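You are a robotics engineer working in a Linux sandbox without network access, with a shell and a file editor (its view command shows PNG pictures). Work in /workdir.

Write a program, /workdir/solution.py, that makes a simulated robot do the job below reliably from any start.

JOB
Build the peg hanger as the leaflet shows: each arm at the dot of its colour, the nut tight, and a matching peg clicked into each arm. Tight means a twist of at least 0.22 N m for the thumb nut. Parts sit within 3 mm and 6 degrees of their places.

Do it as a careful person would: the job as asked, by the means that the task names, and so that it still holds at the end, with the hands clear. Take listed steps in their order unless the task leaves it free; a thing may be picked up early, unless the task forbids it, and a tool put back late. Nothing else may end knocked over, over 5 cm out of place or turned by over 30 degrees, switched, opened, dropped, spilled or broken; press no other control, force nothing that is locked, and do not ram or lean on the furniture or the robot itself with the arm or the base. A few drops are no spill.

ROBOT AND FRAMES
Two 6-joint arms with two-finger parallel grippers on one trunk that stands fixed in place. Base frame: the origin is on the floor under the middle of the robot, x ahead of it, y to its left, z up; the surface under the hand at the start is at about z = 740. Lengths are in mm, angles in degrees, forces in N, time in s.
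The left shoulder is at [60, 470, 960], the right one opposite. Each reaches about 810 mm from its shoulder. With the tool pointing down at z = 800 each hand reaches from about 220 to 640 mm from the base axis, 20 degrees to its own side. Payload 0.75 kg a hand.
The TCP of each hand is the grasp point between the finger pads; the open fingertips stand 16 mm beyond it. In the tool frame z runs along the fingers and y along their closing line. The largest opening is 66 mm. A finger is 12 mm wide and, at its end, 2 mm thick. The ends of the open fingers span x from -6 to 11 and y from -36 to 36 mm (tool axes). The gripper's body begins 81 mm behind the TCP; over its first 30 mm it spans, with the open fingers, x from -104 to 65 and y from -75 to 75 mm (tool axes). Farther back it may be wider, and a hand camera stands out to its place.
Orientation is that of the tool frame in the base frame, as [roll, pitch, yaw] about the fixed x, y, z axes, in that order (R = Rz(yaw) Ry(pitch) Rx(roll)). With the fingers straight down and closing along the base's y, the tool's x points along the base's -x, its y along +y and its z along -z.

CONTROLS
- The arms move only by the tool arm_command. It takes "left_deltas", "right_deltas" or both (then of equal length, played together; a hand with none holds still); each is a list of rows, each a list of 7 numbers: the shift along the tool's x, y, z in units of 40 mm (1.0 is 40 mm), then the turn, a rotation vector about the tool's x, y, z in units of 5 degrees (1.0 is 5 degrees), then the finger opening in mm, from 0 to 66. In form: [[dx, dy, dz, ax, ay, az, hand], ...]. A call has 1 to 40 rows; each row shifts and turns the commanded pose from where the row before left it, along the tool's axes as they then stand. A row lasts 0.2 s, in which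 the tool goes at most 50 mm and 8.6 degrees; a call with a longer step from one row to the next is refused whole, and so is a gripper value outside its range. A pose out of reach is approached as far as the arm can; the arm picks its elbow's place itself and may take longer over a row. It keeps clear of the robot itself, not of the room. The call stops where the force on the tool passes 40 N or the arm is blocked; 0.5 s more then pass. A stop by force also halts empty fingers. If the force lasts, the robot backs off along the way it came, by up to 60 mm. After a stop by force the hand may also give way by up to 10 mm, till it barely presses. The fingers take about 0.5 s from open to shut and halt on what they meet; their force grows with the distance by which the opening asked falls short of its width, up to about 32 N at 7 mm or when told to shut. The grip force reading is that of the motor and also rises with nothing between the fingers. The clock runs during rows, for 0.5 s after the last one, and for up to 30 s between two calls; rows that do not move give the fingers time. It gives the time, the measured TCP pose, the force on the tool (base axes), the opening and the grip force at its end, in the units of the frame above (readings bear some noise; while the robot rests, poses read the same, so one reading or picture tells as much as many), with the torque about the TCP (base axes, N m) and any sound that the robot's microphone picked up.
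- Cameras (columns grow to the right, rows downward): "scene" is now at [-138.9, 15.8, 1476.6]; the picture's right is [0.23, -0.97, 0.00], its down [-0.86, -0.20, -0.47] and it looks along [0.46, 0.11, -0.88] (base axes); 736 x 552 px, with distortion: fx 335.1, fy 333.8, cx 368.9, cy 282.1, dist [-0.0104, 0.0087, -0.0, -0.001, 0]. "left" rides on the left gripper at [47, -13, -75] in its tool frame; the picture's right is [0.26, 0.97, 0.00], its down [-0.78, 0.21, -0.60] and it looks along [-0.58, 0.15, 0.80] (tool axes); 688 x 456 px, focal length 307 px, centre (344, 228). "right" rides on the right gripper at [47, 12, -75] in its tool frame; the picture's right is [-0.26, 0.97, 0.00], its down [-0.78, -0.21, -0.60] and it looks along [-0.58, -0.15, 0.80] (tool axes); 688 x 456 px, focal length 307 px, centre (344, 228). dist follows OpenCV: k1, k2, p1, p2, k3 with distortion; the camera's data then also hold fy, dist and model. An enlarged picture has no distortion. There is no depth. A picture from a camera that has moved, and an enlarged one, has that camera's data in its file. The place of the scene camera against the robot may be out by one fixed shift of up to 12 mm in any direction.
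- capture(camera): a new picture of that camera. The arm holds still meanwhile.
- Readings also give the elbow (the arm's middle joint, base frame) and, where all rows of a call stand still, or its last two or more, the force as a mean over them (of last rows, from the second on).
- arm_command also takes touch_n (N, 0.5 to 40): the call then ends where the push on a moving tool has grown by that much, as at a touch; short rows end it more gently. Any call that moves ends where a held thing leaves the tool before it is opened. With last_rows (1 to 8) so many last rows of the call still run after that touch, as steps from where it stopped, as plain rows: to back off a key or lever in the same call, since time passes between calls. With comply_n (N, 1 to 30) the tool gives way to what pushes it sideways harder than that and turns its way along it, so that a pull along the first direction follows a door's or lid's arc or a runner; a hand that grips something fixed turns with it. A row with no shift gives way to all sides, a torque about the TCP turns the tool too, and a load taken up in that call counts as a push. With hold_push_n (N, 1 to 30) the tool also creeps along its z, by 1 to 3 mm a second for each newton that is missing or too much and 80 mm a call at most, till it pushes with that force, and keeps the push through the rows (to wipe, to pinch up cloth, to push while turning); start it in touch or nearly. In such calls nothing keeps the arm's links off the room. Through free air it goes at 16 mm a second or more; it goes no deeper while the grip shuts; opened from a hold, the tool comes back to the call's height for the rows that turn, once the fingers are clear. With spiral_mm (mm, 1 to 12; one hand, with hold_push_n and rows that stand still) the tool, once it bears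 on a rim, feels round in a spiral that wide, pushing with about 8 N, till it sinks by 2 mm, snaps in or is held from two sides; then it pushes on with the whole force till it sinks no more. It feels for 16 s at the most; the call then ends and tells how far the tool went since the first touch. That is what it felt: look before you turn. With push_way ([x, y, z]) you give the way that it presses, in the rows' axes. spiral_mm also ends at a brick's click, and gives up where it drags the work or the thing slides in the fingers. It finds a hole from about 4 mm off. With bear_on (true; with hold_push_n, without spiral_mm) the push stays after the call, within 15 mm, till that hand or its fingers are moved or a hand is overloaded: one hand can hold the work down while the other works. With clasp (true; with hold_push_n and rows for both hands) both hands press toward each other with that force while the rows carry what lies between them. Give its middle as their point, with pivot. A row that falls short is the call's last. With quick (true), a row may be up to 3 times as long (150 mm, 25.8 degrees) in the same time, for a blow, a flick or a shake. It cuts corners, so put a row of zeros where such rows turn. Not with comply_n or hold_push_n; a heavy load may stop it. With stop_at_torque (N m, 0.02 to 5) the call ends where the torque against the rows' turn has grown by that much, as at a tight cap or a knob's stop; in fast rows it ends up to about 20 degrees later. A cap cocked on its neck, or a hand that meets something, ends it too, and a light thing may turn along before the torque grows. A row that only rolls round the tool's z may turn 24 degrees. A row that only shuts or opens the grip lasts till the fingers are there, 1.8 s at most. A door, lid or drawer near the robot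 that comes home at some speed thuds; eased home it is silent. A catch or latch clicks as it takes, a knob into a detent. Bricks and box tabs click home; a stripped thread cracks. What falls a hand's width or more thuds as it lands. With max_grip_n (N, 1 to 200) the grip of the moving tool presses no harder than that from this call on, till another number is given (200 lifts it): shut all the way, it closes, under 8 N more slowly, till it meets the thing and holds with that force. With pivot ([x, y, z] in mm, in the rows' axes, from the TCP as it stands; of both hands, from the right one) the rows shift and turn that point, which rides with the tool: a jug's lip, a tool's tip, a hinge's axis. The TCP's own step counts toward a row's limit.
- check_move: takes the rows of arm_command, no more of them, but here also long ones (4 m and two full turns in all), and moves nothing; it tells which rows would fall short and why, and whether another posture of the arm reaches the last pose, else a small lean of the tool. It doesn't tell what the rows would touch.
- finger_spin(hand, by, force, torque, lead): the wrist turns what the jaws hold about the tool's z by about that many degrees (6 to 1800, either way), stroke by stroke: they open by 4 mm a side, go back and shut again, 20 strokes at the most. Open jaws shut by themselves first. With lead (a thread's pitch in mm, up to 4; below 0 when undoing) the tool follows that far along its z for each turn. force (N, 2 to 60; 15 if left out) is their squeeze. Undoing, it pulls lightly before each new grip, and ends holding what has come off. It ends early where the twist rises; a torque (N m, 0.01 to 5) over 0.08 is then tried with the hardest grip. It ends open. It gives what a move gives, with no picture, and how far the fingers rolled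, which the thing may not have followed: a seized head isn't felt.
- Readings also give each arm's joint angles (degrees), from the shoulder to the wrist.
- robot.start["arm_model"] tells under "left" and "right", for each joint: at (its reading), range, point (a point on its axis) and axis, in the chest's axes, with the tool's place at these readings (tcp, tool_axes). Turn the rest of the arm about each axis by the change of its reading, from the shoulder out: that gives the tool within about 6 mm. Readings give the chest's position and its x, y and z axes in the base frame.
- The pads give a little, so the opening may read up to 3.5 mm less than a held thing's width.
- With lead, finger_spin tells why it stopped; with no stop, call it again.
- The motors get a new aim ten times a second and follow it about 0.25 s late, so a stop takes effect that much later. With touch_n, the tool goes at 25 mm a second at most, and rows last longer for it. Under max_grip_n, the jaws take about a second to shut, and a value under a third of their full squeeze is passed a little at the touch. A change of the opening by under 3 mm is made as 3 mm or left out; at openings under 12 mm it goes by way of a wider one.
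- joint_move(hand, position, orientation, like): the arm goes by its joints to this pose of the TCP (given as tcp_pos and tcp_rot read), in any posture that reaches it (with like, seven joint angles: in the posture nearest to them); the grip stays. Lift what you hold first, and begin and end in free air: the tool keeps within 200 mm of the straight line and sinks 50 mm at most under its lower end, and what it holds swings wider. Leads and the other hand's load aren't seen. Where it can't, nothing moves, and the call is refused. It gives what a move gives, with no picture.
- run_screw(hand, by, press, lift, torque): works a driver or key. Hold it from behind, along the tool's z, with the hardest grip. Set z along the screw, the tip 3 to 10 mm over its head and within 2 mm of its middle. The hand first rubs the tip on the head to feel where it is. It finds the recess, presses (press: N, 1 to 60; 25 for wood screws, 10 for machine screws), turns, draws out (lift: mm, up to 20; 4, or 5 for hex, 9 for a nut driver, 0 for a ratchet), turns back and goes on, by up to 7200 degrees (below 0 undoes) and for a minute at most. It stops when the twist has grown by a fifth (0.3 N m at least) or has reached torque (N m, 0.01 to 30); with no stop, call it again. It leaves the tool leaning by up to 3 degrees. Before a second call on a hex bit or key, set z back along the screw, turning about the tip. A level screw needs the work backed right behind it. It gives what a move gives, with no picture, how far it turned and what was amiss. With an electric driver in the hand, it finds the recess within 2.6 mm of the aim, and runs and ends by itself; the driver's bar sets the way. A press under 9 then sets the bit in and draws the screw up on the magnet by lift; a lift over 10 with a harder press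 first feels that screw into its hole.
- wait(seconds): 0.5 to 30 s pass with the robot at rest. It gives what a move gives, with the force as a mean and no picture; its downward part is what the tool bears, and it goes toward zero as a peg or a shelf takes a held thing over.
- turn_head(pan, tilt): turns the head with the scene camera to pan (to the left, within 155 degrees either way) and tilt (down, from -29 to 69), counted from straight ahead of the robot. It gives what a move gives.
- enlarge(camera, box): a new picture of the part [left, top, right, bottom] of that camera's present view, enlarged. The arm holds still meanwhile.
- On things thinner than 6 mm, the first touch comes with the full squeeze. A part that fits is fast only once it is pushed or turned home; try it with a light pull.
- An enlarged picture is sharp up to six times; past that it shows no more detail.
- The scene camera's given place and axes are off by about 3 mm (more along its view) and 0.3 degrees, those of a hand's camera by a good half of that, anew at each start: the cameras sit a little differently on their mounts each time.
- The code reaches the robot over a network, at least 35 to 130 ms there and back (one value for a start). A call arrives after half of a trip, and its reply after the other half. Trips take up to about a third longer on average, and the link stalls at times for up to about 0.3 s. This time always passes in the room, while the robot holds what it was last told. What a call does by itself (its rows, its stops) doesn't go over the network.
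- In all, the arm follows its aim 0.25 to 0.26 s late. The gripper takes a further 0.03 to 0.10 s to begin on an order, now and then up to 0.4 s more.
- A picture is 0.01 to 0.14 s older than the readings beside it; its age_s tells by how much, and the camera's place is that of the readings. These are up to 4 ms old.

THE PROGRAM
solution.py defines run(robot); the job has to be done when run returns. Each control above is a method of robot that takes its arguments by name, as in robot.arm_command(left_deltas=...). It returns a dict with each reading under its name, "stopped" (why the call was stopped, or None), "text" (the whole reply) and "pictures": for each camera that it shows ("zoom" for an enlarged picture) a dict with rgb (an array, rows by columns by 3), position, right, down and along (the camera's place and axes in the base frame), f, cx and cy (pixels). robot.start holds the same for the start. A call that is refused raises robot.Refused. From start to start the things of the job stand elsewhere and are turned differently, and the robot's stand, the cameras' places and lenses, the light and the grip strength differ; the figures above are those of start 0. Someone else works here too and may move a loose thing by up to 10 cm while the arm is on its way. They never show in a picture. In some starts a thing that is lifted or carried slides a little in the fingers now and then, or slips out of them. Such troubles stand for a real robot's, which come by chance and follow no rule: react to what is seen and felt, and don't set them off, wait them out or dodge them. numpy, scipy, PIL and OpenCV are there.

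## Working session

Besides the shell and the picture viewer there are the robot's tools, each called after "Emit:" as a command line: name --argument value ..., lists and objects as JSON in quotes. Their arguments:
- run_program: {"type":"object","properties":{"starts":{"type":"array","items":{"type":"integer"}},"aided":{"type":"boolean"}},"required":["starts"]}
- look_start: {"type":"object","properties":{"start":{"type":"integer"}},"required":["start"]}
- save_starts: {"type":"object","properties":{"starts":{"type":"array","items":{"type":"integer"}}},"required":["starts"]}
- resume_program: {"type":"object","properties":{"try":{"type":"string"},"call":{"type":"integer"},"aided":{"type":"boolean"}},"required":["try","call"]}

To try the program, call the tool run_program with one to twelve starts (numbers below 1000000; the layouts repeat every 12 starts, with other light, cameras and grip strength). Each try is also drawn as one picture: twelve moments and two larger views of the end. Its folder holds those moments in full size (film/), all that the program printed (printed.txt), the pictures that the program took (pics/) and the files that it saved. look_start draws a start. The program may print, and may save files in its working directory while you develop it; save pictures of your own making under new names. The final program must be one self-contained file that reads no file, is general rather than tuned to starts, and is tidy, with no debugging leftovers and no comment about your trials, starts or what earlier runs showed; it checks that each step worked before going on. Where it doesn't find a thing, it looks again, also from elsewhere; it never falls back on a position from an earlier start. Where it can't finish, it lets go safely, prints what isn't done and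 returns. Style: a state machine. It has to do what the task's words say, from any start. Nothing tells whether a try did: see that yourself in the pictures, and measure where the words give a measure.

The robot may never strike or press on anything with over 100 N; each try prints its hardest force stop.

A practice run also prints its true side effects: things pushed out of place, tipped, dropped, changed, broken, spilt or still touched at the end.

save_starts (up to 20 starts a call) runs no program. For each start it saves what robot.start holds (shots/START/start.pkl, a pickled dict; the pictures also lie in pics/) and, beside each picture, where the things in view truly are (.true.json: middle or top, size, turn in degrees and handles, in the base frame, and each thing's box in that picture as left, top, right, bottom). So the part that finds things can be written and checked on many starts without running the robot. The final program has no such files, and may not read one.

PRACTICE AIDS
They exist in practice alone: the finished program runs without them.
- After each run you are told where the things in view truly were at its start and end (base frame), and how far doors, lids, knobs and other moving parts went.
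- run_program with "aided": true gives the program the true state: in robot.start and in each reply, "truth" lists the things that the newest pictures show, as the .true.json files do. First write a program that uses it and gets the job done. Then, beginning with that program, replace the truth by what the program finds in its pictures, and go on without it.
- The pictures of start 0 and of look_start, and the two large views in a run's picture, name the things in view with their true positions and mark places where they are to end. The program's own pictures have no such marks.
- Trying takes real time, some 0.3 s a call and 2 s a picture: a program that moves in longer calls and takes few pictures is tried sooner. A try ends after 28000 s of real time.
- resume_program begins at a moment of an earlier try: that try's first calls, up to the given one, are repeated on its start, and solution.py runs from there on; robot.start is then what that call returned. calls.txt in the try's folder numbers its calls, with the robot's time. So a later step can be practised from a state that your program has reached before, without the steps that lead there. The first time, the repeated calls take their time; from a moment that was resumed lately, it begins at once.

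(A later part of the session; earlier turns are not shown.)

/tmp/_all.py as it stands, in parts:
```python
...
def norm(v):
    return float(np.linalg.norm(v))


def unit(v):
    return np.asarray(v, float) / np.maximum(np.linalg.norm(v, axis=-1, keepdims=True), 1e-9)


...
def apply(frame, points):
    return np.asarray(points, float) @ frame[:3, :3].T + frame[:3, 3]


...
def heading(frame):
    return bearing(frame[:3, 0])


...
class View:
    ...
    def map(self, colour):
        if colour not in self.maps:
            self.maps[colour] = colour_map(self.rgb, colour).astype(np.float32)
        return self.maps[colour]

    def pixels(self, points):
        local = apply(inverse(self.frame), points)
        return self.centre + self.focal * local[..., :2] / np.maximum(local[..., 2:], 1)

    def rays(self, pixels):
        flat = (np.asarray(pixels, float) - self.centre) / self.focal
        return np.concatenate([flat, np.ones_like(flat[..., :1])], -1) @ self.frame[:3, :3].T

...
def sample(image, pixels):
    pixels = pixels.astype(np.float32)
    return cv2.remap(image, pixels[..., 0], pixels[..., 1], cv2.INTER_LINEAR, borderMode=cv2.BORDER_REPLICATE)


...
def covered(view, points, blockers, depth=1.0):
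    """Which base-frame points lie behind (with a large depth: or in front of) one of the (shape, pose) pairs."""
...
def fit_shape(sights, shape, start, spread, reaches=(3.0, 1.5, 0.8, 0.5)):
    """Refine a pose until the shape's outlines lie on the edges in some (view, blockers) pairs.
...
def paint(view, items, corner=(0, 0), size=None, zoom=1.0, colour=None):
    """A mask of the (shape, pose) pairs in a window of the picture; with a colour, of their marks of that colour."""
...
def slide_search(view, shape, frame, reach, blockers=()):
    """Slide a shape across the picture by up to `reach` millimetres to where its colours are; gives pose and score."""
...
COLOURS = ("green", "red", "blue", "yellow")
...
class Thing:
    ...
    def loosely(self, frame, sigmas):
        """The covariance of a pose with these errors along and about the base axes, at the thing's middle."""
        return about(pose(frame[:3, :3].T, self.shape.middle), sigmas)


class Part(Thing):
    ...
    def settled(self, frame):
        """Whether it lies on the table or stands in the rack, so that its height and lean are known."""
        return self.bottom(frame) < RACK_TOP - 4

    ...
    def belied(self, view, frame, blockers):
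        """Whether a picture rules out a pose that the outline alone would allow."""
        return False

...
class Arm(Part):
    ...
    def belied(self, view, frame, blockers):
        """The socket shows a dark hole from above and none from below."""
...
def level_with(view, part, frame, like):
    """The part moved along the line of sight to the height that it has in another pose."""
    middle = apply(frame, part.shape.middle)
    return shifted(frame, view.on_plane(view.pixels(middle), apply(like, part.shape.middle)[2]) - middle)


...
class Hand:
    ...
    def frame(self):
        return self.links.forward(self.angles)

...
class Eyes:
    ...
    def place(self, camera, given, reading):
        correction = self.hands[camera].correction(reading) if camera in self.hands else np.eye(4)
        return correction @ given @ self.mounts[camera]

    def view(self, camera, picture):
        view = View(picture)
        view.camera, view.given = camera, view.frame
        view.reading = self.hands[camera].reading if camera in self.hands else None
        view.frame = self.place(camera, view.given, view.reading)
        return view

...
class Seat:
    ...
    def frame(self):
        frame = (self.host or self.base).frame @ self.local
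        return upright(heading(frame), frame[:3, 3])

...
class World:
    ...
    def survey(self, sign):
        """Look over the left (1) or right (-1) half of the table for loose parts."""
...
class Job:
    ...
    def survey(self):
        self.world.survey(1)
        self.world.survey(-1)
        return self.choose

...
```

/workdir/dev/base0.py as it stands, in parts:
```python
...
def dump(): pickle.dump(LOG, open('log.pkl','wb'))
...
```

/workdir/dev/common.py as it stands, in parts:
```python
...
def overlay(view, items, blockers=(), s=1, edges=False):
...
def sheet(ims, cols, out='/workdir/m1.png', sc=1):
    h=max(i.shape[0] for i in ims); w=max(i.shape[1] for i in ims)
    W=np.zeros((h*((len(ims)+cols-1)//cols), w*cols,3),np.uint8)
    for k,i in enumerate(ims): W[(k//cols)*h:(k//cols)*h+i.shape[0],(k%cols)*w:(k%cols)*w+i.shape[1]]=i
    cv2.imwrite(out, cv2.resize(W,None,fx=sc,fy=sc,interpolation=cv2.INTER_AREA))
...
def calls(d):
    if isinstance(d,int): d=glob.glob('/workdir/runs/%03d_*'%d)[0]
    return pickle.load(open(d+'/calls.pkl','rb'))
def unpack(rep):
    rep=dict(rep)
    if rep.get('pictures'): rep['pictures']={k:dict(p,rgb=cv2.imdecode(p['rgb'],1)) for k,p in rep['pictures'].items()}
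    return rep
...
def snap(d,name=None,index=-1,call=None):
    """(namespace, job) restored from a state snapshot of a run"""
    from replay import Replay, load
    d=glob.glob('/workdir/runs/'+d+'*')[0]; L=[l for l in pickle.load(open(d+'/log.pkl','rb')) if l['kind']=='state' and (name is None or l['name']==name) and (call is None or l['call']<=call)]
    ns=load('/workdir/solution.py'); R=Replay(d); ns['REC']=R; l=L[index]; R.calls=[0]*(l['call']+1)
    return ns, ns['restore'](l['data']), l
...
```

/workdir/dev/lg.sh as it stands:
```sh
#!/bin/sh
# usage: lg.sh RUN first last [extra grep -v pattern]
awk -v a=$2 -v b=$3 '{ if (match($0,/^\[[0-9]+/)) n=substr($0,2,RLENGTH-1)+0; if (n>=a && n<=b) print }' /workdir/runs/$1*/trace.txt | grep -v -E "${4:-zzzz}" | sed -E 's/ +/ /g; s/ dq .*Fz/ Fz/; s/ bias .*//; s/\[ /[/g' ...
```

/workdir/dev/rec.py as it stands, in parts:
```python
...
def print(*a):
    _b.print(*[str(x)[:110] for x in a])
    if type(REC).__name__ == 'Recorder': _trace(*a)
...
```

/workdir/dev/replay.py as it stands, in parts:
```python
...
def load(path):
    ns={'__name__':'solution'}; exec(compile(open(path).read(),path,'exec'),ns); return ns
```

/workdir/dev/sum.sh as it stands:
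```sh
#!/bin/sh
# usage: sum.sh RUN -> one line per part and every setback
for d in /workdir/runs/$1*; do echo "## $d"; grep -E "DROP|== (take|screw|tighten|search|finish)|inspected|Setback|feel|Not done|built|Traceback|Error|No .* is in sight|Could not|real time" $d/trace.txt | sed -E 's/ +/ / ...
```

View /workdir/m1.png

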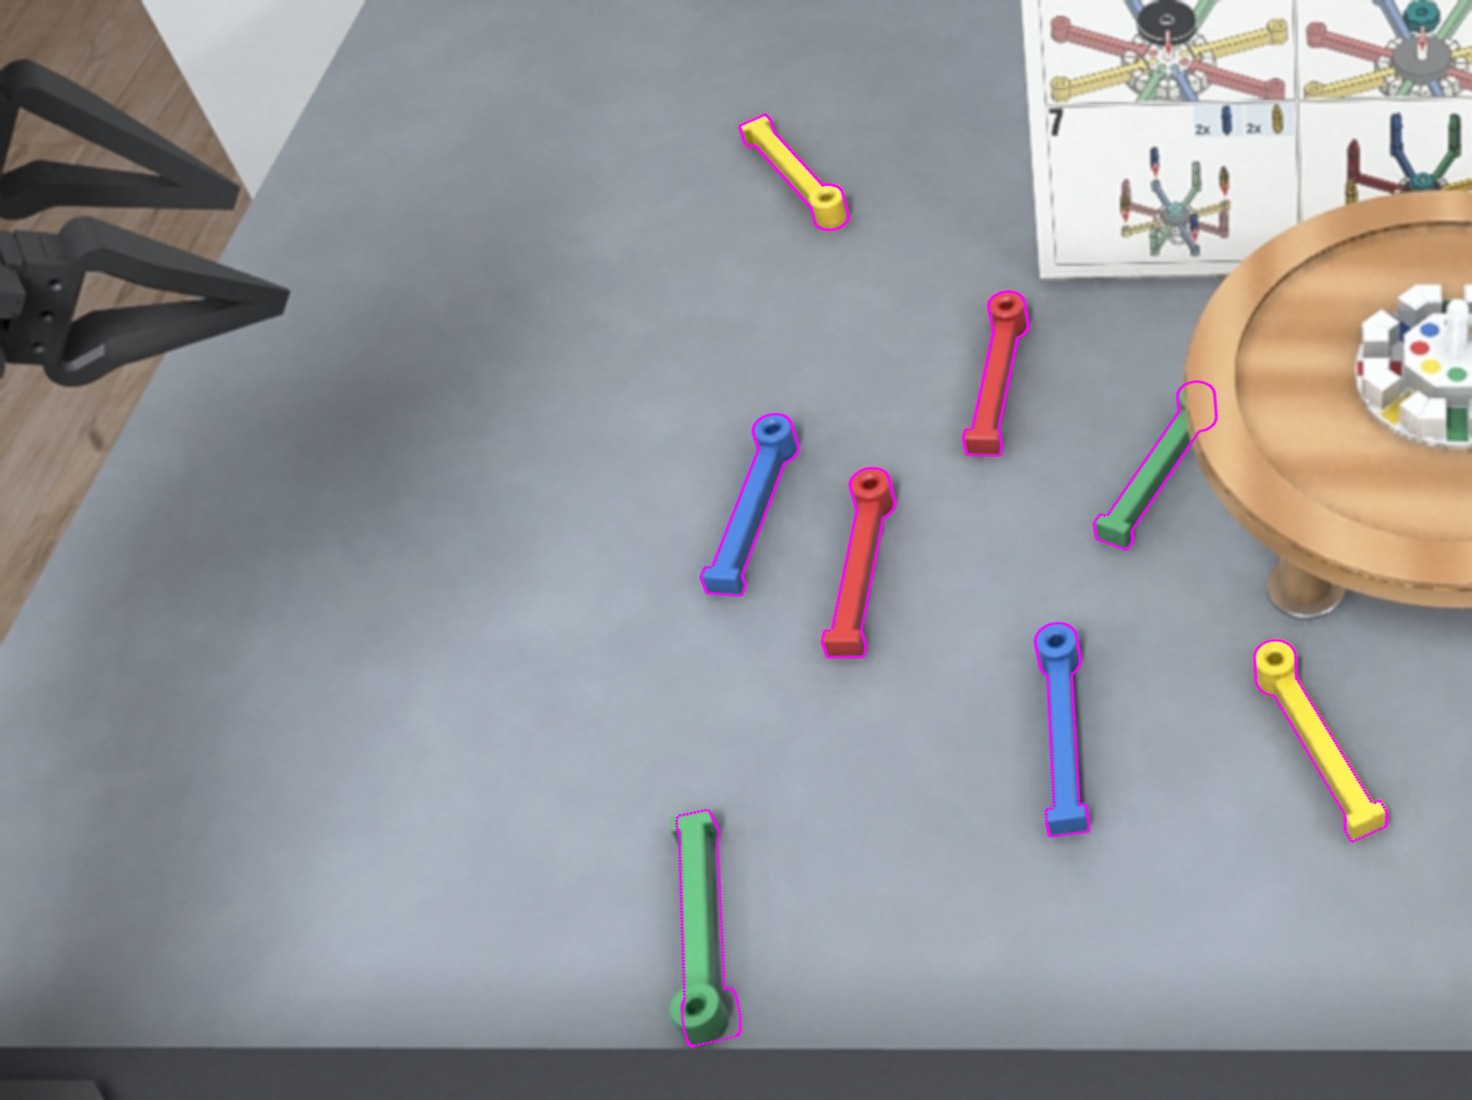

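View /workdir/m2.png

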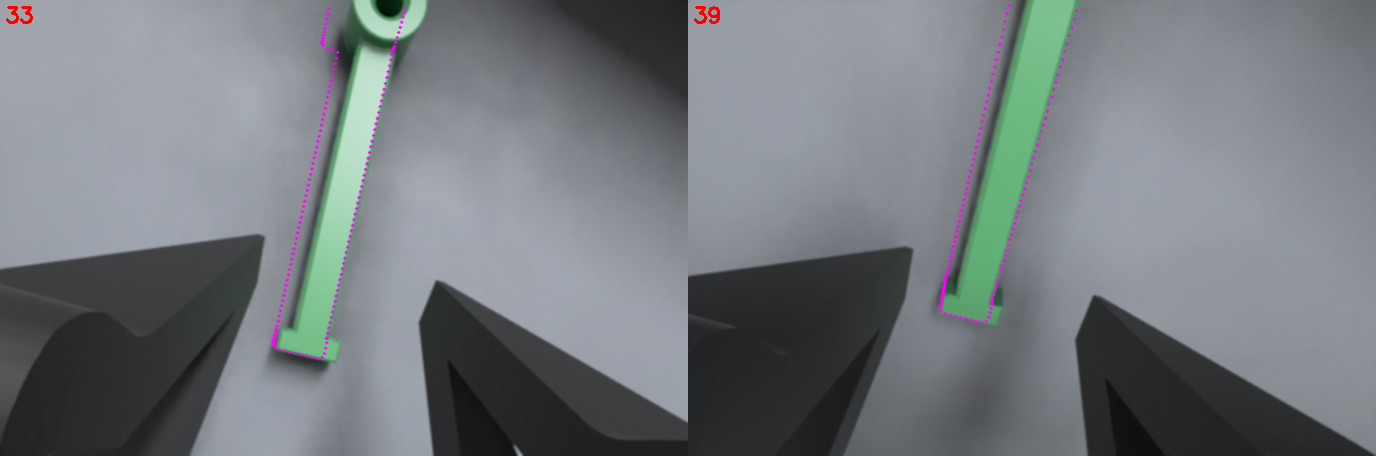

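```bash
cd /workdir/dev; cat > z7.py <<'EOF'
from common import *
import io,contextlib
run,c=sys.argv[1].split(':'); c=int(c); C=calls(glob.glob('/workdir/runs/'+run+'*')[0])
ns,job,l=snap(run,'survey',call=c); w=job.world; ns['VERBOSE']=0; ns['QUIET'][0]=1
v=ns['View'](list(unpack(C[c][2])['pictures'].values())[0]); v.camera='scene'; v.call=c; v.frame=job.eyes.place('scene',v.frame,None)
job.eyes.zoom=lambda *a: v
fs=ns['fit_shape']; out=[]
def fit(s,shape,start,*a,**k):
    f=fs(s,shape,start,*a,**k)
    kind='arm' if len(shape.corners)==128 else 'peg'
    out.append((shape.colour,kind,apply(f.frame,shape.middle).round(),f.frame[2,:3].round(2),round(heading(f.frame)),round(f.share,2),f.count, ns['Arm'](shape.colour).belied(v,f.frame,s[0][1]) if kind=='arm' else ''))
    return f
ns['fit_shape']=fit
with contextlib.redirect_stdout(io.StringIO()): w.survey(1)
for o in out:
    if len(sys.argv)<3 or o[0]==sys.argv[2]: print(*o)
EOF
python3 z7.py 034_start3:30 green
```

```text
green arm [271. 269. 749.] [ 0. -0.  1.] -166 0.59 77 False
green arm [278. 271. 749.] [-0.  0.  1.] 14 0.42 63 True
green peg [276. 263. 785.] [0. 0. 1.] 18 0.17 19 
green peg [274. 259. 785.] [0. 0. 1.] 100 0.16 18 
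green arm [271. 270. 744.] [0. 1. 0.] -165 0.74 94 False
green arm [272. 268. 749.] [-0.  1. -0.] 14 0.18 27 False
green arm [272. 266. 744.] [-0. -1. -0.] -165 0.75 98 False
green arm [274. 271. 744.] [-0. -1.  0.] 15 0.65 89 False
green arm [271. 269. 746.] [ 0.05  0.   -1.  ] -165 0.58 77 False
green arm [270. 268. 747.] [ 0.05  0.   -1.  ] 13 0.44 61 False
green peg [294. 274. 750.] [-0.   -1.    0.04] 103 0.26 33 
green peg [253. 262. 748.] [-0.   -1.    0.04] -72 0.28 21 
green peg [256. 264. 745.] [-1.   -0.   -0.03] 17 0.73 63 
green peg [257. 264. 747.] [-1.    0.   -0.03] -168 0.73 58 
green arm [518.  97. 750.] [0. 0. 1.] 156 0.7 107 True
green arm [522.  94. 751.] [-0. -0.  1.] -24 0.92 131 False
green peg [467. 104. 786.] [-0.  0.  1.] 3 0.1 11 
green peg [467. 103. 786.] [0. 0. 1.] 94 0.08 9 
```

```bash
cd /workdir/dev; cat >> z7.py <<'EOF'
EOF
sed -i 's/^    return f$/    fr.append((shape,f.frame,start)); return f/; s/out=\[\]$/out=[]; fr=[]/' z7.py; cat >> z7.py <<'EOF'
if len(sys.argv)>3:
    sel=[f for f,o in zip(fr,out) if o[0]==sys.argv[2]]; ims=[]
    for i in map(int,sys.argv[3].split(',')):
        for F in sel[i][2:0:-1]:
            im=overlay(v,[(sel[i][0],F)],s=4); at=v.pixels(apply(F,sel[i][0].middle))*4; x,y=np.clip(at-[170,280],0,np.array(im.shape[1::-1])-[340,560]).astype(int); ims.append(im[y:y+560,x:x+340])
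    sheet(ims,4)
EOF
python3 z7.py 034_start3:30 green 0,6 >/dev/null; sh lg.sh 033_start3 30 31 | head -3; python3 z7.py 033_start3:30 green | head -3
```

```text
[30 45s 147r] loose green arm [271 269 749] l0; red arm [461 234 749] l0; green arm [523 95 749] l0; red arm [585 184 749] l0
[31 45s 151r] loose green arm [271 269 749] l0; red arm [461 234 749] l0; green arm [523 95 749] l0; red arm [585 184 749] l0; green peg [536 -185 786] l0; red peg [538 -
[31 45s 151r] == choose
green arm [271. 269. 748.] [ 0. -0.  1.] -165 0.61 79 False
green arm [278. 271. 749.] [-0.  0.  1.] 15 0.44 66 True
green peg [246. 262. 789.] [0. 0. 1.] 1 0.1 10 
```

View /workdir/m1.png

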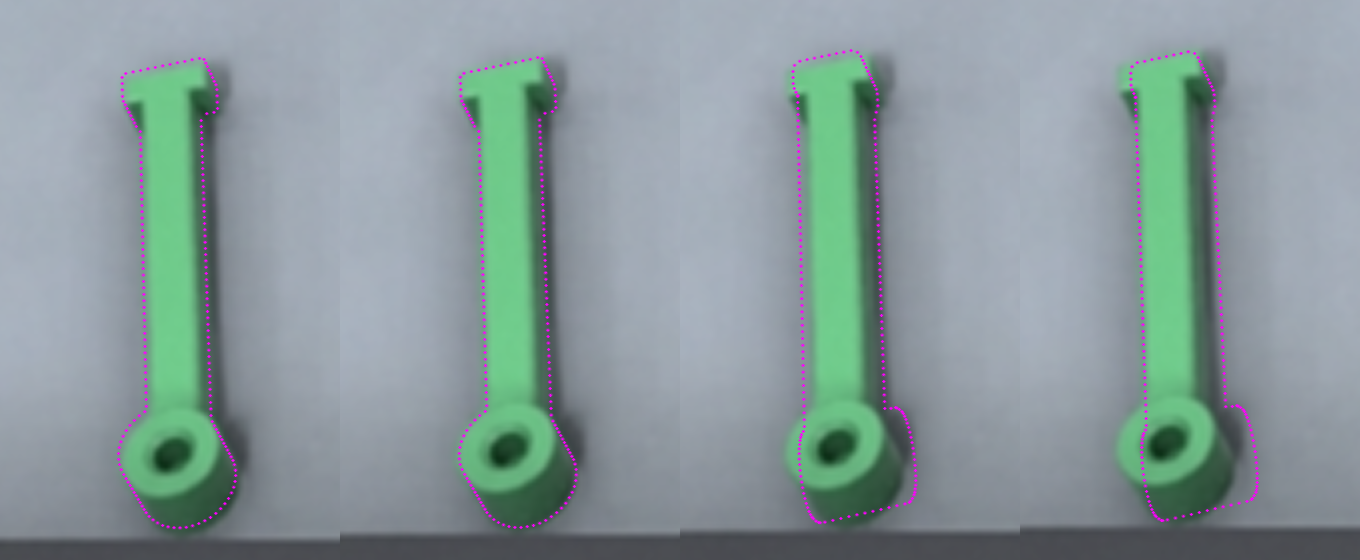

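```bash
cd /workdir/dev; cat > z8.py <<'EOF'
"""features of every pose guess for every patch of the recorded surveys"""
from common import *
import io,contextlib
def features(ns,view,candidates,pixels,ground,blockers):
    rows=[]
    for part in candidates:
        for rnd,frames in enumerate(ns['guesses'](view,part,pixels,ground)):
            for guess in frames:
                start=level_with(view,part,slide_search(view,part.shape,guess,28,blockers)[0],guess)
                slack=0.3 if part.settled(guess) else 4
                fit=fit_shape([(view,blockers)],part.shape,start,part.loosely(start,(9,9,5,slack,slack,12)),(4,2,1.5))
                m=paint(view,[(part.shape,fit.frame)]); inside=sample(cv2.dilate(m,np.ones((3,3))),pixels[None]).mean(); tight=sample(m,pixels[None]).mean()
                px=np.argwhere(m>0)[:,::-1].astype(float)
                if len(px)<5: continue
                mid=apply(fit.frame,part.shape.middle); pts=view.eye+unit(view.rays(px))*norm(mid-view.eye)
                ok=~covered(view,pts,blockers); val=sample(view.map(part.colour),px[None])[0]
                rows.append(dict(kind=type(part).__name__,rnd=rnd,frame=fit.frame,share=fit.share,count=fit.count,inside=inside,tight=tight,fill=val[ok].mean() if ok.any() else 0,seen=ok.mean(),belied=part.belied(view,fit.frame,blockers)))
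    return rows
out=[]
for d in sys.argv[2:]:
    d=glob.glob('/workdir/runs/'+d)[0]; run=d.split('/')[-1]
    C=calls(d); L=[l for l in pickle.load(open(d+'/log.pkl','rb')) if l['kind']=='state']
    for i in [i for i,l in enumerate(L) if l['name']=='survey']:
        try: ns,job,l=snap(run,None,i)
        except Exception as e: print('skip',d,e); break
        ns['VERBOSE']=0; ns['QUIET'][0]=1; w=job.world; ex=ns['explain']
        for c in (l['call']+1,l['call']+2):
            if c>=len(C) or not C[c][2].get('pictures'): continue
            v=ns['View'](list(unpack(C[c][2])['pictures'].values())[0]); v.camera='scene'; v.call=c; v.frame=job.eyes.place('scene',v.frame,None)
            job.eyes.zoom=lambda *a: v
            def explain(view,cands,pixels,ground,blockers):
                r=ex(view,cands,pixels,ground,blockers)
                if cands[0].colour in COLOURS: out.append(dict(run=run,call=c,first=c<33,cam=view.frame,colour=cands[0].colour,at=pixels.mean(0),n=len(pixels),chosen=r and (type(r).__name__,r.frame),rows=features(ns,view,cands,pixels,ground,blockers)))
                return r
            ns['explain']=explain
            with contextlib.redirect_stdout(io.StringIO()): w.survey(1)
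    print(run,len(out),flush=True); pickle.dump(out,open(sys.argv[1],'wb'))
EOF
(time python3 z8.py /tmp/f1.pkl 034_start3 034_start4 034_start5 034_start6 034_start7 031_start25 031_start26 032_start38 032_start44 033_start3 033_start4) > /tmp/z8a.txt 2>&1 &
(time python3 z8.py /tmp/f2.pkl 034_start8 034_start9 034_start10 031_start32 031_start34 032_start46 032_start47 033_start5 033_start6) > /tmp/z8b.txt 2>&1 &
sh sum.sh 034_start5; sh sum.sh 034_start7; sh sum.sh 034_start10; sh sum.sh 034_start8
```

```text
## /workdir/runs/034_start5

[31 46s 88r] green arm -1 L(53,7 -106 t0 b98) L(53,7 -100 t0 b55) L(53,7 -100 t40 b88) L(53,7 0 t40 b47)
[41 60s 108r] DROP at [474.45 381.81 835.97] 7 20
Setback: dropped on purpose
[48 67s 123r] green arm -1 L(28,7 -160 t17^ b65) L(28,7 -95 t133 b79) R(53,7 105 t45 b81) R(53,7 39 t0 b102)
Setback: the left hand missed the green arm
[59 83s 150r] green arm -1 L(28,7 7 t12 b95) L(28,7 -95 t133^ b71) R(53,7 90 t45 b63) R(53,7 59 t9 b59)
Setback: the left hand missed the green arm
[73 101s 177r] green arm -1 L(28,7 17 t42 b115) skew8 L(28,7 -110 t119^ b79) R(66,7 29 t45 b65) R(66,7 59 t9 b64)
Setback: the left hand missed the green arm
[85 121s 213r] green arm -1 L(28,7 -154 t34^ b54) L(28,7 -114 t127 b68) R(53,7 105 t45 b81) R(53,7 39 t0 b102)
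Setback: the green arm is not where it was
[91 133s 241r] green arm -1 L(28,7 -1 t11^ b100) L(28,7 -95 t133 b70) R(53,7 90 t45 b63) R(53,7 59 t9 b59)
Setback: the left hand missed the green arm
[102 150s 282r] green arm -1 L(66,7 -126 t48 b67) skew28 L(66,7 -5 t120^ b77) R(38,7 92 t48 b67) R(38,7 59 t19 b76)
Setback: the green arm is not where it was
[108 160s 310r] green arm -1 L(66,7 -92 t23^ b94) skew31 L(66,7 -95 t133 b83) R(38,7 105 t45 b78) R(38,7 39 t0 b99)
Setback: the green arm is not where it was
[110 166s 326r] == finish
Not done: green arm (step 2), red arm (step 2), green peg (step 6), red peg (step 6)
real time 344
## /workdir/runs/034_start7

[31 48s 89r] green arm 0 L(3,12 -137 t57 b59) L(3,12 0 t58 b45)
[38 65s 117r] DROP at [624.48 238.76 890.66] 25 36
Setback: dropped on purpose
[45 73s 137r] green arm 0 L(28,7 -36 t2 b74) L(28,7 -89 t135 b71) R(53,7 75 t45 b75) R(53,7 40 t9 b89)
[70 116s 289r] green arm 0 R(53,7 40 t0 b79) R(53,7 -59 t0 b103) R(3,12 -59 t58 b77) R(3,12 0 t58 b44)
[83 136s 377r] green arm 0 R(3,12 -59 t58 b77) R(3,12 0 t58 b44) feel  -> gap -0.11 off 0.82
[111 182s 573r] red arm 91 L(53,7 0 t30 b76) L(53,7 -89 t29 b53)  -> gap -0.03 off 0.42
[141 213s 705r] green peg 0 R(0,41 -11 t54 b89) R(0,41 37 t54 b35)
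[151 230s 758r] DROP at [559.82 -90.56 891.36] 11 18
Setback: dropped on purpose
[158 240s 793r] red peg 91 R(0,32 79 t54 b97) R(0,32 53 t54 b37)
[166 252s 831r] DROP at [507.48 -244.97 890.93] 8 20
Setback: dropped on purpose
[173 258s 853r] red peg 91 R(0,32 -6 t15^ b97) R(0,32 31 t75 b46)
Setback: the red peg is not where it was
[179 270s 885r] red peg 91 R(0,20 172 t10 b75) R(0,20 59 t32 b66) L(0,41 -98 t71 b86) L(0,41 1 t20 b54)
Setback: the red peg is not where it was
[185 282s 912r] red peg 91 R(0,20 -7 t37^ b106) R(0,20 53 t54 b37)
Setback: the red peg is not where it was
[191 294s 949r] red peg 91 R(0,50 -6 t15^ b101) R(0,50 68 t76 b49)
Setback: the red peg is not where it was
[197 306s 997r] red peg 91 R(0,32 172 t10 b78) R(0,32 59 t32 b62) L(0,50 -119 t49^ b59) L(0,50 -88 t20 b48)
Setback: the red peg is not where it was
[203 318s 1042r] red peg 91 R(0,50 158 t34 b66) skew14 R(0,50 85 t101 b86) L(0,20 -86 t80 b96) L(0,20 -88 t61 b74)
Setback: the left hand missed the red peg
[219 345s 1193r] == finish
Not done: green peg (step 6), red peg (step 6)
real time 1259
## /workdir/runs/034_start10

[31 46s 85r] green arm 0 L(53,7 -158 t0 b75) L(53,7 -60 t0 b57) R(3,12 119 t58 b81) R(3,12 0 t58 b27)
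[41 62s 106r] DROP at [475. 142.63 875.26] 12 20
Setback: dropped on purpose
[48 69s 119r] green arm 0 L(53,7 -87 t30 b74) L(53,7 -160 t29 b90) L(3,12 -160 t58 b63) L(3,12 0 t62 b28)
[60 88s 148r] green arm 0 L(3,12 -160 t58 b63) L(3,12 0 t62 b28) feel feel
Setback: the left hand cannot reach that far
[109 168s 481r] green arm 0 R(3,12 -59 t49 b39) R(3,12 0 t53 b23) feel
Setback: the green arm sits too askew in the right hand
[142 227s 739r] green arm 0 R(3,12 -59 t58 b67) R(3,12 0 t58 b27) feel
Setback: the green arm sits too askew in the right hand
[186 279s 981r] green arm 0 R(3,12 -59 t56 b69) R(3,12 0 t60 b29) feel
Setback: the green arm sits too askew in the right hand
[232 346s 1318r] green arm 0 R(53,7 120 t0 b89) R(53,7 80 t0 b75) L(3,12 -100 t56 b89) L(3,12 0 t60 b26)
[247 369s 1455r] green arm 0 L(3,12 -100 t56 b89) L(3,12 0 t60 b26) feel  -> gap -0.09 off 0.31
[276 416s 1721r] red arm -90 L(53,7 14 t0 b67) L(53,7 -80 t0 b88) R(53,7 99 t40 b57) R(53,7 89 t40 b40)
[288 438s 1830r] red arm -90 R(53,7 99 t40 b57) R(53,7 89 t40 b40)  -> gap -0.14 off 0.74
[317 466s 1970r] green peg -2 R(0,41 -11 t61 b84) R(0,41 35 t61 b25)
[324 480s 2028r] DROP at [607.78 -120.68 878.01] 11 19
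Setback: dropped on purpose
[331 488s 2044r] red peg -92 R(0,20 -11 t29 b88) R(0,20 -1 t29 b52)
[341 502s 2065r] DROP at [570.44 -191.03 891.98] 10 14
Setback: dropped on purpose
[348 510s 2082r] red peg -92 R(0,32 86 t37^ b93) R(0,32 88 t54 b56)  -> gap -0.47 off 0.4
No green peg is in sight and within reach.
[384 547s 2164r] == search
No green peg is in sight and within reach.
[404 575s 2223r] == finish
Not done: green peg (step 6)
real time 2223
## /workdir/runs/034_start8

[31 44s 87r] green arm 0 L(53,7 -82 t0 b62) L(53,7 -120 t0 b66) L(3,12 -120 t58 b65) L(3,12 0 t58 b45)
Setback: the green arm is not where it was
[37 56s 105r] green arm 0 L(53,7 -12 t30 b81) L(53,7 59 t29 b82) L(3,12 59 t58 b57) L(3,12 0 t58 b45)
[45 67s 123r] DROP at [565.9 310.14 800.01] 8 20
Setback: dropped on purpose
[52 74s 138r] green arm 0 L(28,7 28 t3 b55) L(28,7 -89 t135 b70) R(53,7 75 t45 b75) R(53,7 59 t9 b85)
[78 120s 232r] green arm 0 R(53,7 59 t0 b73) R(53,7 -100 t0 b103) L(3,12 -100 t58 b60) L(3,12 0 t58 b45)
[93 148s 323r] green arm 0 L(3,12 -100 t58 b60) L(3,12 0 t58 b45)  -> gap -0.04 off 0.38
[122 177s 438r] red arm -91 L(53,7 -95 t0 b99) L(53,7 -59 t0 b73) R(53,7 120 t49 b64) R(53,7 89 t49 b33)
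[137 199s 522r] red arm -91 R(53,7 120 t49 b64) R(53,7 89 t49 b33)  -> gap -0.17 off 0.37
[166 226s 623r] green peg -3 R(0,41 -29 t38 b74) R(0,41 59 t38 b74) L(0,20 -120 t69 b62) L(0,20 -48 t69 b36)
[187 258s 759r] DROP at [632.17 11.83 915.15] 8 12
Setback: dropped on purpose
[194 266s 787r] red peg -90 R(0,20 -29 t45 b85) R(0,20 0 t45 b53)
[201 278s 827r] DROP at [548.83 -272.28 804.54] 4 14
Setback: dropped on purpose
[213 298s 892r] red peg -90 L(0,20 92 t26 b64) L(0,20 -60 t44 b79) R(0,41 120 t31^ b51) R(0,41 0 t38 b44)  -> gap -0.42 off 0.18
No green peg is in sight and within reach.
[261 357s 1110r] == search
No green peg is in sight and within reach.
[281 385s 1212r] == finish
Not done: green peg (step 6)
real time 1212
```

```bash
cd /workdir/dev; sh lg.sh 034_start10 60 276 'fit [slr] hub|loose' | cut -c1-150 | head -190
```

```text
[60 88s 148r] follow 3 [0.65 0.25 0.25 -0.1 -0.37 -0.05]
[60 88s 148r] == take green arm 0 L(3,12 az-160 t58 b63) L(3,12 az0 t62 b28)
[61 90s 150r] follow 6 [1.11 0.67 0.72 0.38 -0.6 -0.05]
[62 90s 151r] fit l green 128 0.84 120 [-0.92 -0.47 0.36 0.16 0.18 0.16]
[63 91s 153r] follow 4 [1.91 0.43 1.32 0.11 -0.85 -0.12]
[64 92s 154r] nudge [-0.58 -0.2 -0.16 -0.11 -0.11 0.22] Fz 5.7 
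[65 93s 155r] nudge [-0.48 0.21 -0.25 0. 0.1 0.05] Fz 4.9 
[66 94s 157r] fingers 0 16.0 [0.45 0.22 -0.22 0.02 0.02 -0.22] 0.2
[66 94s 157r] == insert
[67 102s 174r] follow 38 [-1.17 2.01 1.4 -0.14 0.33 0.13]
[69 102s 177r] fit s+r green 128 0.99 170 [-1.63 0.5 -0.01 -0.71 -0.16 -0.11]
[69 102s 177r] located tip [-2.89 2.46 31.56] turn [-0.85 -3.83 0. ]
[70 104s 181r] follow 2 [-1.55 0.28 0.5 -0.36 0.46 -0.15]
[71 104s 182r] nudge [-0.43 -0.39 0.07 -0.12 0.17 -0.13] Fz 2.3 
[73 104s 185r] fit s+r green 128 0.98 155 [0.59 0.32 -0.46 -0.34 0.05 0.13]
[73 104s 185r] located tip [0.18 -0.06 18.92] turn [-0.47 -3.77 -0. ]
[74 106s 187r] nudge [1.03 0.02 -0.1 0.06 -0.28 0.02] Fz 2.0 
[75 106s 189r] nudge [1.04 -0.71 0.72 -0.07 -0.6 0.03] Fz 1.6 
[76 107s 191r] nudge [-0.72 -0.15 -0.56 0.23 0.23 0.58] Fz 2.3 
[77 108s 194r] nudge! [1.37 -0.7 3.28 -0.11 0.07 0.17] Fz 2.1 
[78 109s 200r] nudge! [1.62 -0.28 4.17 0.1 -0.13 0.18] Fz 4.0 
[79 127s 282r] feel [0.82 2.88 -7.21 -0.17 -0.45 1.56] 
[81 127s 286r] fit s+r green 128 1.0 145 [-0.27 0.01 0.57 -0.16 4.02 0.04]
[81 127s 286r] located tip [2.11 2.62 4.51] turn [-0.22 -0.56 1.78]
[83 130s 303r] follow 4 [-2.61 0.14 -13.02 0.58 0.74 0.25]
[85 130s 307r] fit s+r green 128 1.0 153 [0.36 0.23 -0.67 0.11 -0.06 -0.38]
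[85 130s 307r] located tip [-0.32 3.09 14.32] turn [0.49 0.12 1.65]
[86 132s 312r] follow 3 [-1.15 -0.77 -1.64 0.01 0.57 -0.24]
[87 132s 316r] nudge [0.57 -0.47 3.03 -0.38 0.03 -0.21] Fz -4.1 
[89 132s 319r] fit s+r green 128 0.99 162 [-0.43 0.4 -0.17 -0.11 -0.35 -0.64]
[89 132s 319r] located tip [0.15 -0.11 22.13] turn [-0.47 -4.32 -0.85]
[90 134s 324r] nudge [-0.02 -0.03 1.51 -0.8 -0.35 -1.18] Fz -4.2 
[91 134s 329r] nudge [-0.24 0.4 -2.27 -0.55 0.04 -1.57] Fz -5.0 
[92 135s 334r] nudge [-0.15 2. -1.56 -0.48 -0.1 -1.13] Fz -4.8 
[93 136s 338r] nudge! [0.2 -1.26 4.03 -1.27 -0.14 -1.98] Fz -4.2 
[94 137s 344r] nudge! [0.41 -2.11 5.05 -1.48 -0.19 -2.35] Fz -3.9 
[95 153s 401r] feel [-2.68 -2.37 -6.48 -2.05 -2.83 -1.25] it sank and bears again, or is held from two sides; the comm 
[97 153s 404r] fit s+r green 128 0.0 0 [0. 0. 0. 0. 0. 0.]
[97 153s 404r] fit s+r green 128 0.69 92 [0.27 -0.01 -1.05 -0.01 -1.9 0.18]
[97 153s 404r] fit s+r green 128 0.87 111 [-1.38 -0.08 -0.08 -0.04 -2.32 -0.38]
[97 153s 404r] fit s+r green 128 0.86 109 [-4.17 -0.16 -2.12 -0.09 -1.98 0.2 ]
[97 153s 404r] located tip [-0.42 -4.53 9.6 ] turn [-4.09 -39.04 -2.88]
[99 155s 421r] follow 4 [-0.7 -0.43 2.39 -0.4 0.29 -0.06]
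[101 155s 424r] fit s+r green 128 0.88 164 [3.84 -0.03 -0.37 -0.17 -0.11 -0.7 ]
[101 155s 424r] located tip [2.05 -5.21 32.5 ] turn [-4.43 -38.89 -3.52]
Setback: the left hand cannot reach that far
[101 155s 424r] == recover
[102 160s 451r] follow 16 [0.8 2.89 0.45 0.39 0.2 0.24]
[103 161s 458r] follow 3 [0.56 0.47 1.13 0.15 0.01 0.14]
[104 162s 463r] nudge! [0.09 0.02 1.55 0.05 0.05 0.01] Fz 3.6 
[105 163s 469r] fingers 29.3 28.9 [0.1 0.09 -0. 0.05 -0.07 -0.11] 0.02
[106 168s 477r] follow 18 [0.34 -1.87 -3.92 0.52 0.43 -0.01]
[107 168s 478r] == survey
[109 168s 481r] == choose
[109 168s 481r] == take green arm 0 R(3,12 az-59 t49 b39) R(3,12 az0 t53 b23)
[110 176s 496r] follow 28 [1.62 -0. -2.26 0.43 0.39 -0.05]
[111 176s 498r] fit r green 128 0.82 126 [2.71 -0.27 -1.16 -0.3 -0.09 0.32]
[112 177s 500r] follow 4 [0.87 0.58 -1.46 0.27 0.16 -0.05]
[113 178s 502r] nudge [0.76 0.51 0.69 0.24 -0.03 -0.23] Fz 4.4 
[114 179s 503r] nudge [0.65 -0.55 -0.25 -0.07 0.1 -0.17] Fz 5.0 
[115 180s 508r] fingers 0 16.0 [0.88 0.95 0.11 0.14 -0.32 0.27] -0.11
[115 180s 508r] == insert
[116 184s 518r] follow 16 [0.3 -0.43 -5.62 -0.32 0.4 0.18]
[118 184s 520r] fit s+l green 128 0.92 157 [-1.49 -0.59 -0.63 0.9 0.33 -1.04]
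[118 184s 520r] located tip [-1.24 -1.17 23.9 ] turn [0.62 -3.27 -0.82]
[119 185s 523r] follow 1 [-0.35 -0.87 -5.24 -0.22 0.33 -0.01]
[120 186s 526r] nudge [0.3 -1.33 -4.06 -0.67 0.16 0.17] Fz 2.0 
[122 186s 528r] fit s+l green 128 0.95 161 [1.1 -0.38 2.09 0.52 -0.09 -0.12]
[122 186s 528r] located tip [1.26 -1.69 17.39] turn [-0.14 -3.93 0.09]
[123 187s 533r] nudge [1.72 0.66 3.25 0.72 -0.62 -0.23] Fz 2.1 
[124 188s 537r] nudge [-0.68 -0.46 -1.56 -0.1 0.07 0.07] Fz 1.6 
[125 189s 541r] nudge [-0.43 0.31 -2.86 -0.16 -0.34 0.15] Fz 1.9 
[126 190s 547r] nudge! [0.11 0.89 3.33 0.44 -0.14 -0.01] Fz 2.4 
[127 190s 552r] nudge! [0.56 0.4 4.85 0.4 -0.15 -0.09] Fz 3.4 
[128 209s 673r] feel [3.33 0.63 -8.07 -0.43 -0.83 -0.14] 
[130 209s 678r] fit s+l green 128 0.76 103 [-1.09 -0.27 0.37 0.4 5.57 0.06]
[130 209s 678r] located tip [2.77 0.78 3.94] turn [0.38 0.59 -0.15]
[132 212s 693r] follow 5 [-1.01 -1.68 -13.41 -0.65 0.81 -0. ]
[134 212s 696r] fit s+l green 128 0.84 140 [-1.74 -0.09 -0.79 0.09 1.64 1.31]
[134 212s 696r] located tip [-0.15 -1.03 13.75] turn [-0.17 3.05 1.14]
Setback: the green arm sits too askew in the right hand
[134 212s 696r] == recover
[135 216s 714r] follow 17 [0.05 0.99 1.1 0.37 0.12 -0.04]
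[136 218s 717r] follow 3 [0.02 1.32 1.3 0.33 0.14 -0.07]
[137 218s 719r] nudge! [-0.29 1.21 1.55 0.4 0.12 -0.07] Fz 5.3 
[138 219s 720r] fingers 29.3 28.9 [0.86 -0.12 -1.92 -0.12 -0.31 0.24] -0.13
[139 226s 732r] follow 31 [-1.35 0.7 -4.72 -0.46 0.77 -0.12]
[140 227s 735r] == survey
[142 227s 738r] == choose
[142 227s 739r] == take green arm 0 R(3,12 az-59 t58 b67) R(3,12 az0 t58 b27)
[143 235s 760r] follow 29 [0.21 1.13 1.75 0.63 0.35 -0.04]
[144 235s 761r] fit r green 128 0.8 116 [3.83 -0.69 -0.47 -0.29 0.34 0.19]
[145 236s 763r] follow 4 [-1. 2.85 1.59 0.48 0.34 0.19]
[146 237s 766r] nudge [-0.4 1.03 -0.79 0.27 0.06 0.19] Fz 4.8 
[147 238s 769r] nudge [0.31 -0.21 -0.15 0.11 -0.05 0.2 ] Fz 4.4 
[148 239s 773r] fingers 0 16.0 [0.62 0.13 -0.27 0.13 -0.21 0.01] -0.15
[148 239s 773r] == insert
[149 243s 795r] follow 16 [-0.81 1.67 1.27 0.16 0.32 0.33]
[151 243s 798r] fit s+l green 128 0.94 161 [-0.21 -0.34 0.09 1. -0.06 -1.28]
[151 243s 798r] located tip [-1.1 1.27 31.36] turn [1.16 0.27 -0.95]
[152 245s 804r] follow 2 [-1.02 0.33 -2.91 0.07 0.45 0.1 ]
[153 245s 809r] nudge [0.12 -0.09 1.53 -0.02 -0.12 0.03] Fz 2.5 
[155 245s 812r] fit s+l green 128 0.96 163 [0.39 -0.41 0.24 -0. -0.18 0.07]
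[155 245s 812r] located tip [0.51 -0.5 20.79] turn [-0.02 -0.3 0.1 ]
[156 247s 818r] nudge [-0.32 -0.12 0.42 0.25 0.03 0.03] Fz 3.2 
[157 247s 822r] nudge! [0.21 1.12 3.79 0.34 -0.22 0.55] Fz 2.9 
[158 248s 828r] nudge! [-0.29 -2.19 -1.99 -0.39 0.12 0.16] Fz 2.3 
[160 248s 831r] fit s+l green 128 0.9 129 [1.45 0. -0.66 0.34 0.25 -0.62]
[160 248s 831r] located tip [1.17 -2.23 4.33] turn [-0.05 0.37 -0.47]
[161 250s 835r] follow 4 [0.32 0.34 -1.24 -0.03 0.38 0.12]
[163 250s 837r] fit s+l green 128 0.94 162 [-0.04 -0.32 -0.17 -0.33 -0.27 0.71]
[163 250s 837r] located tip [1.36 -2.17 26.6 ] turn [-0.42 0.48 0.36]
[164 251s 841r] follow 1 [0.81 -0.25 3.93 0.29 -0.03 -0.03]
[165 252s 842r] nudge [-0.08 1. -0.63 0.28 0.01 -0.01] Fz 2.7 
[167 252s 846r] fit s+l green 128 0.91 155 [0.56 -0.1 -0.43 0.13 -0.01 0.11]
[167 252s 846r] located tip [0.47 0.91 17.94] turn [0.4 -0.01 0.1 ]
[168 253s 849r] nudge [0.77 0.35 0.42 0.07 -0.13 0.15] Fz 2.5 
[169 254s 851r] nudge [0.5 -0.06 -0.12 0.09 0.02 0.02] Fz 1.0 
[170 255s 854r] nudge! [0.4 0.14 3.32 -0.15 0.01 0.06] Fz 4.9 
[171 256s 857r] nudge! [0.56 0.3 5.24 0.02 -0.13 -0.05] Fz 4.3 
[172 261s 886r] feel [2.22 -2.07 -8.36 0.46 -1.15 -0.15] it sank and bears again, or is held from two sides; the com 
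[174 261s 890r] fit s+l green 128 0.86 124 [-0.06 -0.3 0.22 0.2 -1.36 -0.49]
[174 261s 890r] located tip [2.72 -2.1 4.18] turn [0.69 -2.63 -0.7 ]
[176 263s 899r] follow 4 [0.15 0.78 2.49 0.44 0.07 -0.12]
[178 263s 902r] fit s+l green 128 0.96 165 [-0.41 -0.27 0.03 0.04 -0.28 0.69]
[178 263s 902r] located tip [2.42 -1.44 30.5 ] turn [1.15 -2.84 -0.14]
Setback: the green arm sits too askew in the right hand
[178 263s 902r] == recover
[179 268s 930r] follow 16 [-0.45 1.26 0.47 0.52 0.08 0.02]
[180 269s 937r] follow 3 [-0.92 1.23 0.65 0.7 0.09 0.1 ]
[181 270s 942r] nudge! [-0.18 -0.05 1.18 0.11 -0.09 0.1 ] Fz 5.2 
[182 271s 948r] fingers 29.3 28.9 [0.09 0.11 -0.09 -0. 0. 0.05] 0.03
[183 278s 973r] follow 31 [-0.25 0.29 -4.05 -0.35 0.71 0.1 ]
[184 279s 976r] == survey
[186 279s 980r] == choose
[186 279s 981r] == take green arm 0 R(3,12 az-59 t56 b69) R(3,12 az0 t60 b29)
[187 287s 1010r] follow 29 [-0.21 -0.23 1.04 0.62 0.07 -0.11]
[188 287s 1012r] fit r green 128 0.84 122 [2.73 -0.63 -0.1 -0.21 0.53 -0.04]
[189 289s 1017r] follow 4 [-1.51 1.93 0.36 0.55 0.21 -0.16]
[190 290s 1019r] nudge [0.86 1.75 0.49 0.55 -0.16 0.39] Fz 3.0 
[191 290s 1022r] nudge [0.01 -0.59 -0.54 -0.04 0.17 0.42] Fz 3.7 
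[192 291s 1028r] fingers 0 16.0 [0.7 0.56 -0.08 -0.04 -0.28 -0.22] 0.1
[192 291s 1028r] == insert
[193 296s 1056r] follow 16 [-2.73 -0.62 -6.53 -0.51 0.65 0.01]
[195 296s 1059r] fit s+l green 128 0.98 167 [1.54 -0.27 -0.15 1.15 -0.57 -0.88]
[195 296s 1059r] located tip [-1.32 -1.06 23.72] turn [0.66 -3.92 -0.82]
[196 297s 1065r] follow 1 [-0.67 1.05 -0.49 0.3 0.02 0.08]
[197 298s 1070r] nudge [-0.02 1.19 2.4 0.37 0.02 0.18] Fz 2.5 
[199 298s 1074r] fit s+l green 128 0.95 163 [-0.07 -0.38 -0.6 0.21 0.07 0.02]
[199 298s 1074r] located tip [-0.06 0.81 21.06] turn [0.59 -3.91 0.19]
[200 299s 1080r] nudge [0.07 -0.8 -0.09 -0.06 0.16 0.08] Fz 2.3 
[201 300s 1082r] nudge [0.15 -0.86 0.03 -0.16 0.11 0.05] Fz 2.5 
[202 301s 1085r] nudge [0.23 -0.49 0.22 -0.06 -0.4 -0.24] Fz 1.1 
[203 302s 1088r] nudge! [0.33 1.03 2.5 0.06 -0.1 0.12] Fz 5.0 
[204 302s 1093r] nudge! [1.13 0.59 3.63 0.04 0.07 -0.33] Fz 4.2 
[206 302s 1097r] fit s+l green 128 0.91 137 [-0.16 -0.53 0.69 0.12 -0.01 -0.29]
[206 302s 1097r] located tip [0.91 0.05 11.59] turn [0.16 -3.93 -0.61]
[207 304s 1108r] follow 3 [-0.74 -1.39 -1.79 -0.33 0.42 -0.14]
[209 304s 1111r] fit s+l green 128 0.98 166 [-0.11 -0.47 0.2 -0.11 -0.02 0.4 ]
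[209 304s 1111r] located tip [-0.04 -1.86 26.4 ] turn [-0.3 -3.53 -0.35]
[210 305s 1114r] follow 1 [-1.05 -0.09 -2.22 0.07 0.42 0.28]
[211 306s 1116r] nudge [-0.56 -0.06 -1.4 -0.1 0.38 0.29] Fz 2.9 
[213 306s 1119r] fit s+l green 128 0.93 158 [0.2 -0.25 -0.56 0.09 0.05 -0.19]
[213 306s 1119r] located tip [-0.34 -0.33 17.33] turn [0.01 -3.57 0.11]
[214 307s 1126r] nudge [0.31 0.15 1.42 0.31 -0.15 -0.14] Fz 2.2 
[215 308s 1132r] nudge [-0.45 0.16 0.37 -0.2 0.01 0.12] Fz 3.2 
[216 309s 1137r] nudge! [0.25 -0.23 2.69 0.29 -0.3 0.07] Fz 3.0 
[217 310s 1144r] nudge! [1.21 -0.58 3.81 0.34 -0.4 0.12] Fz 3.1 
[218 327s 1221r] feel [0.86 -3.18 -6.19 0.58 -1.22 2.91] 
[220 327s 1225r] fit s+l green 128 0.87 126 [0.12 -0.02 -0.49 -0.28 4.28 -0.13]
[220 327s 1225r] located tip [2.26 -3.77 4.13] turn [0.65 -1.33 2.89]
[222 330s 1242r] follow 4 [0.9 -0.45 12.77 0.93 -0.25 0.32]
[224 330s 1245r] fit s+l green 128 0.9 154 [0.29 -0.27 -0.58 1.17 -2.14 -1.15]
[224 330s 1245r] located tip [3.55 -4.31 40.33] turn [2.82 -3.69 2.03]
Setback: the green arm sits too askew in the right hand
[224 330s 1245r] == recover
[225 335s 1280r] follow 17 [0.69 0.34 -0.2 0.67 0.12 -0.02]
[226 336s 1289r] follow 3 [0.49 0.85 0.67 0.65 0.15 -0.07]
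[227 337s 1294r] nudge! [0.44 1.13 0.46 0.12 -0.2 0.22] Fz 7.8 
[228 338s 1297r] fingers 29.3 29.1 [0.17 0.07 -1.36 -0.12 0. -0.01] 0.13
[229 345s 1311r] follow 31 [-1.28 -1.03 -4.12 -0.29 0.84 -0.11]
[230 346s 1314r] == survey
[232 346s 1317r] == choose
[232 346s 1318r] == take green arm 0 R(53,7 az120 t0 b89) R(53,7 az80 t0 b75) L(3,12 az-100 t56 b89) L(3,12 az0 t60 b26)
[233 351s 1339r] follow 12 [-1.82 -3.18 -0.52 -0.08 0.08 -0.03]
[234 351s 1340r] fit r green 128 0.88 173 [1.51 -0.21 0.54 1.24 0.27 0.05]
[235 352s 1348r] follow 4 [0.43 -1.87 0.93 -0. 0.12 -0.14]
[236 353s 1356r] nudge [-1.06 0.55 -1.74 0.13 -0.33 0.06] Fz 2.9 
[237 354s 1360r] nudge [-1.26 -0.44 0.73 0.22 -0.1 0.11] Fz 3.4 
[238 355s 1365r] nudge [-0.63 -1.59 -0.63 0.08 -0.28 -0.22] Fz 2.9 
```

```bash
cd /workdir/dev; cat show.py; python3 show.py 034_start10 80 81 129 130 173 174
```

```text
# usage: show.py run [call ...]  -> overlays of the logged fits (best of each shape)
from common import *
d=glob.glob('/workdir/runs/'+sys.argv[1]+'*')[0]; C=calls(d); L=pickle.load(open(d+'/log.pkl','rb'))
ims=[]
for c in map(int,sys.argv[2:]):
    best={}
    for f in [l for l in L if l['kind']=='fit' and l['call']==c]:
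        key=(f['colour'],f['n'])
        if key not in best or f['share']>best[key]['share']: best[key]=f
    im=callview(C,c).rgb.astype(np.uint8)[:,:,::-1].copy()
    for f,col in zip(best.values(),[(255,0,255),(255,255,0),(0,128,255)]*5):
        for p in f['pixels']: cv2.circle(im,tuple(int(x) for x in p*16),14,col,-1,cv2.LINE_AA,4)
    cv2.putText(im,str(c),(5,22),0,.7,(0,0,255),2); ims.append(cv2.resize(im,(688,round(im.shape[0]*688/im.shape[1])))[:516])
sheet(ims,2 if len(ims)<5 else 3,sc=1 if len(ims)<5 else .75)
```

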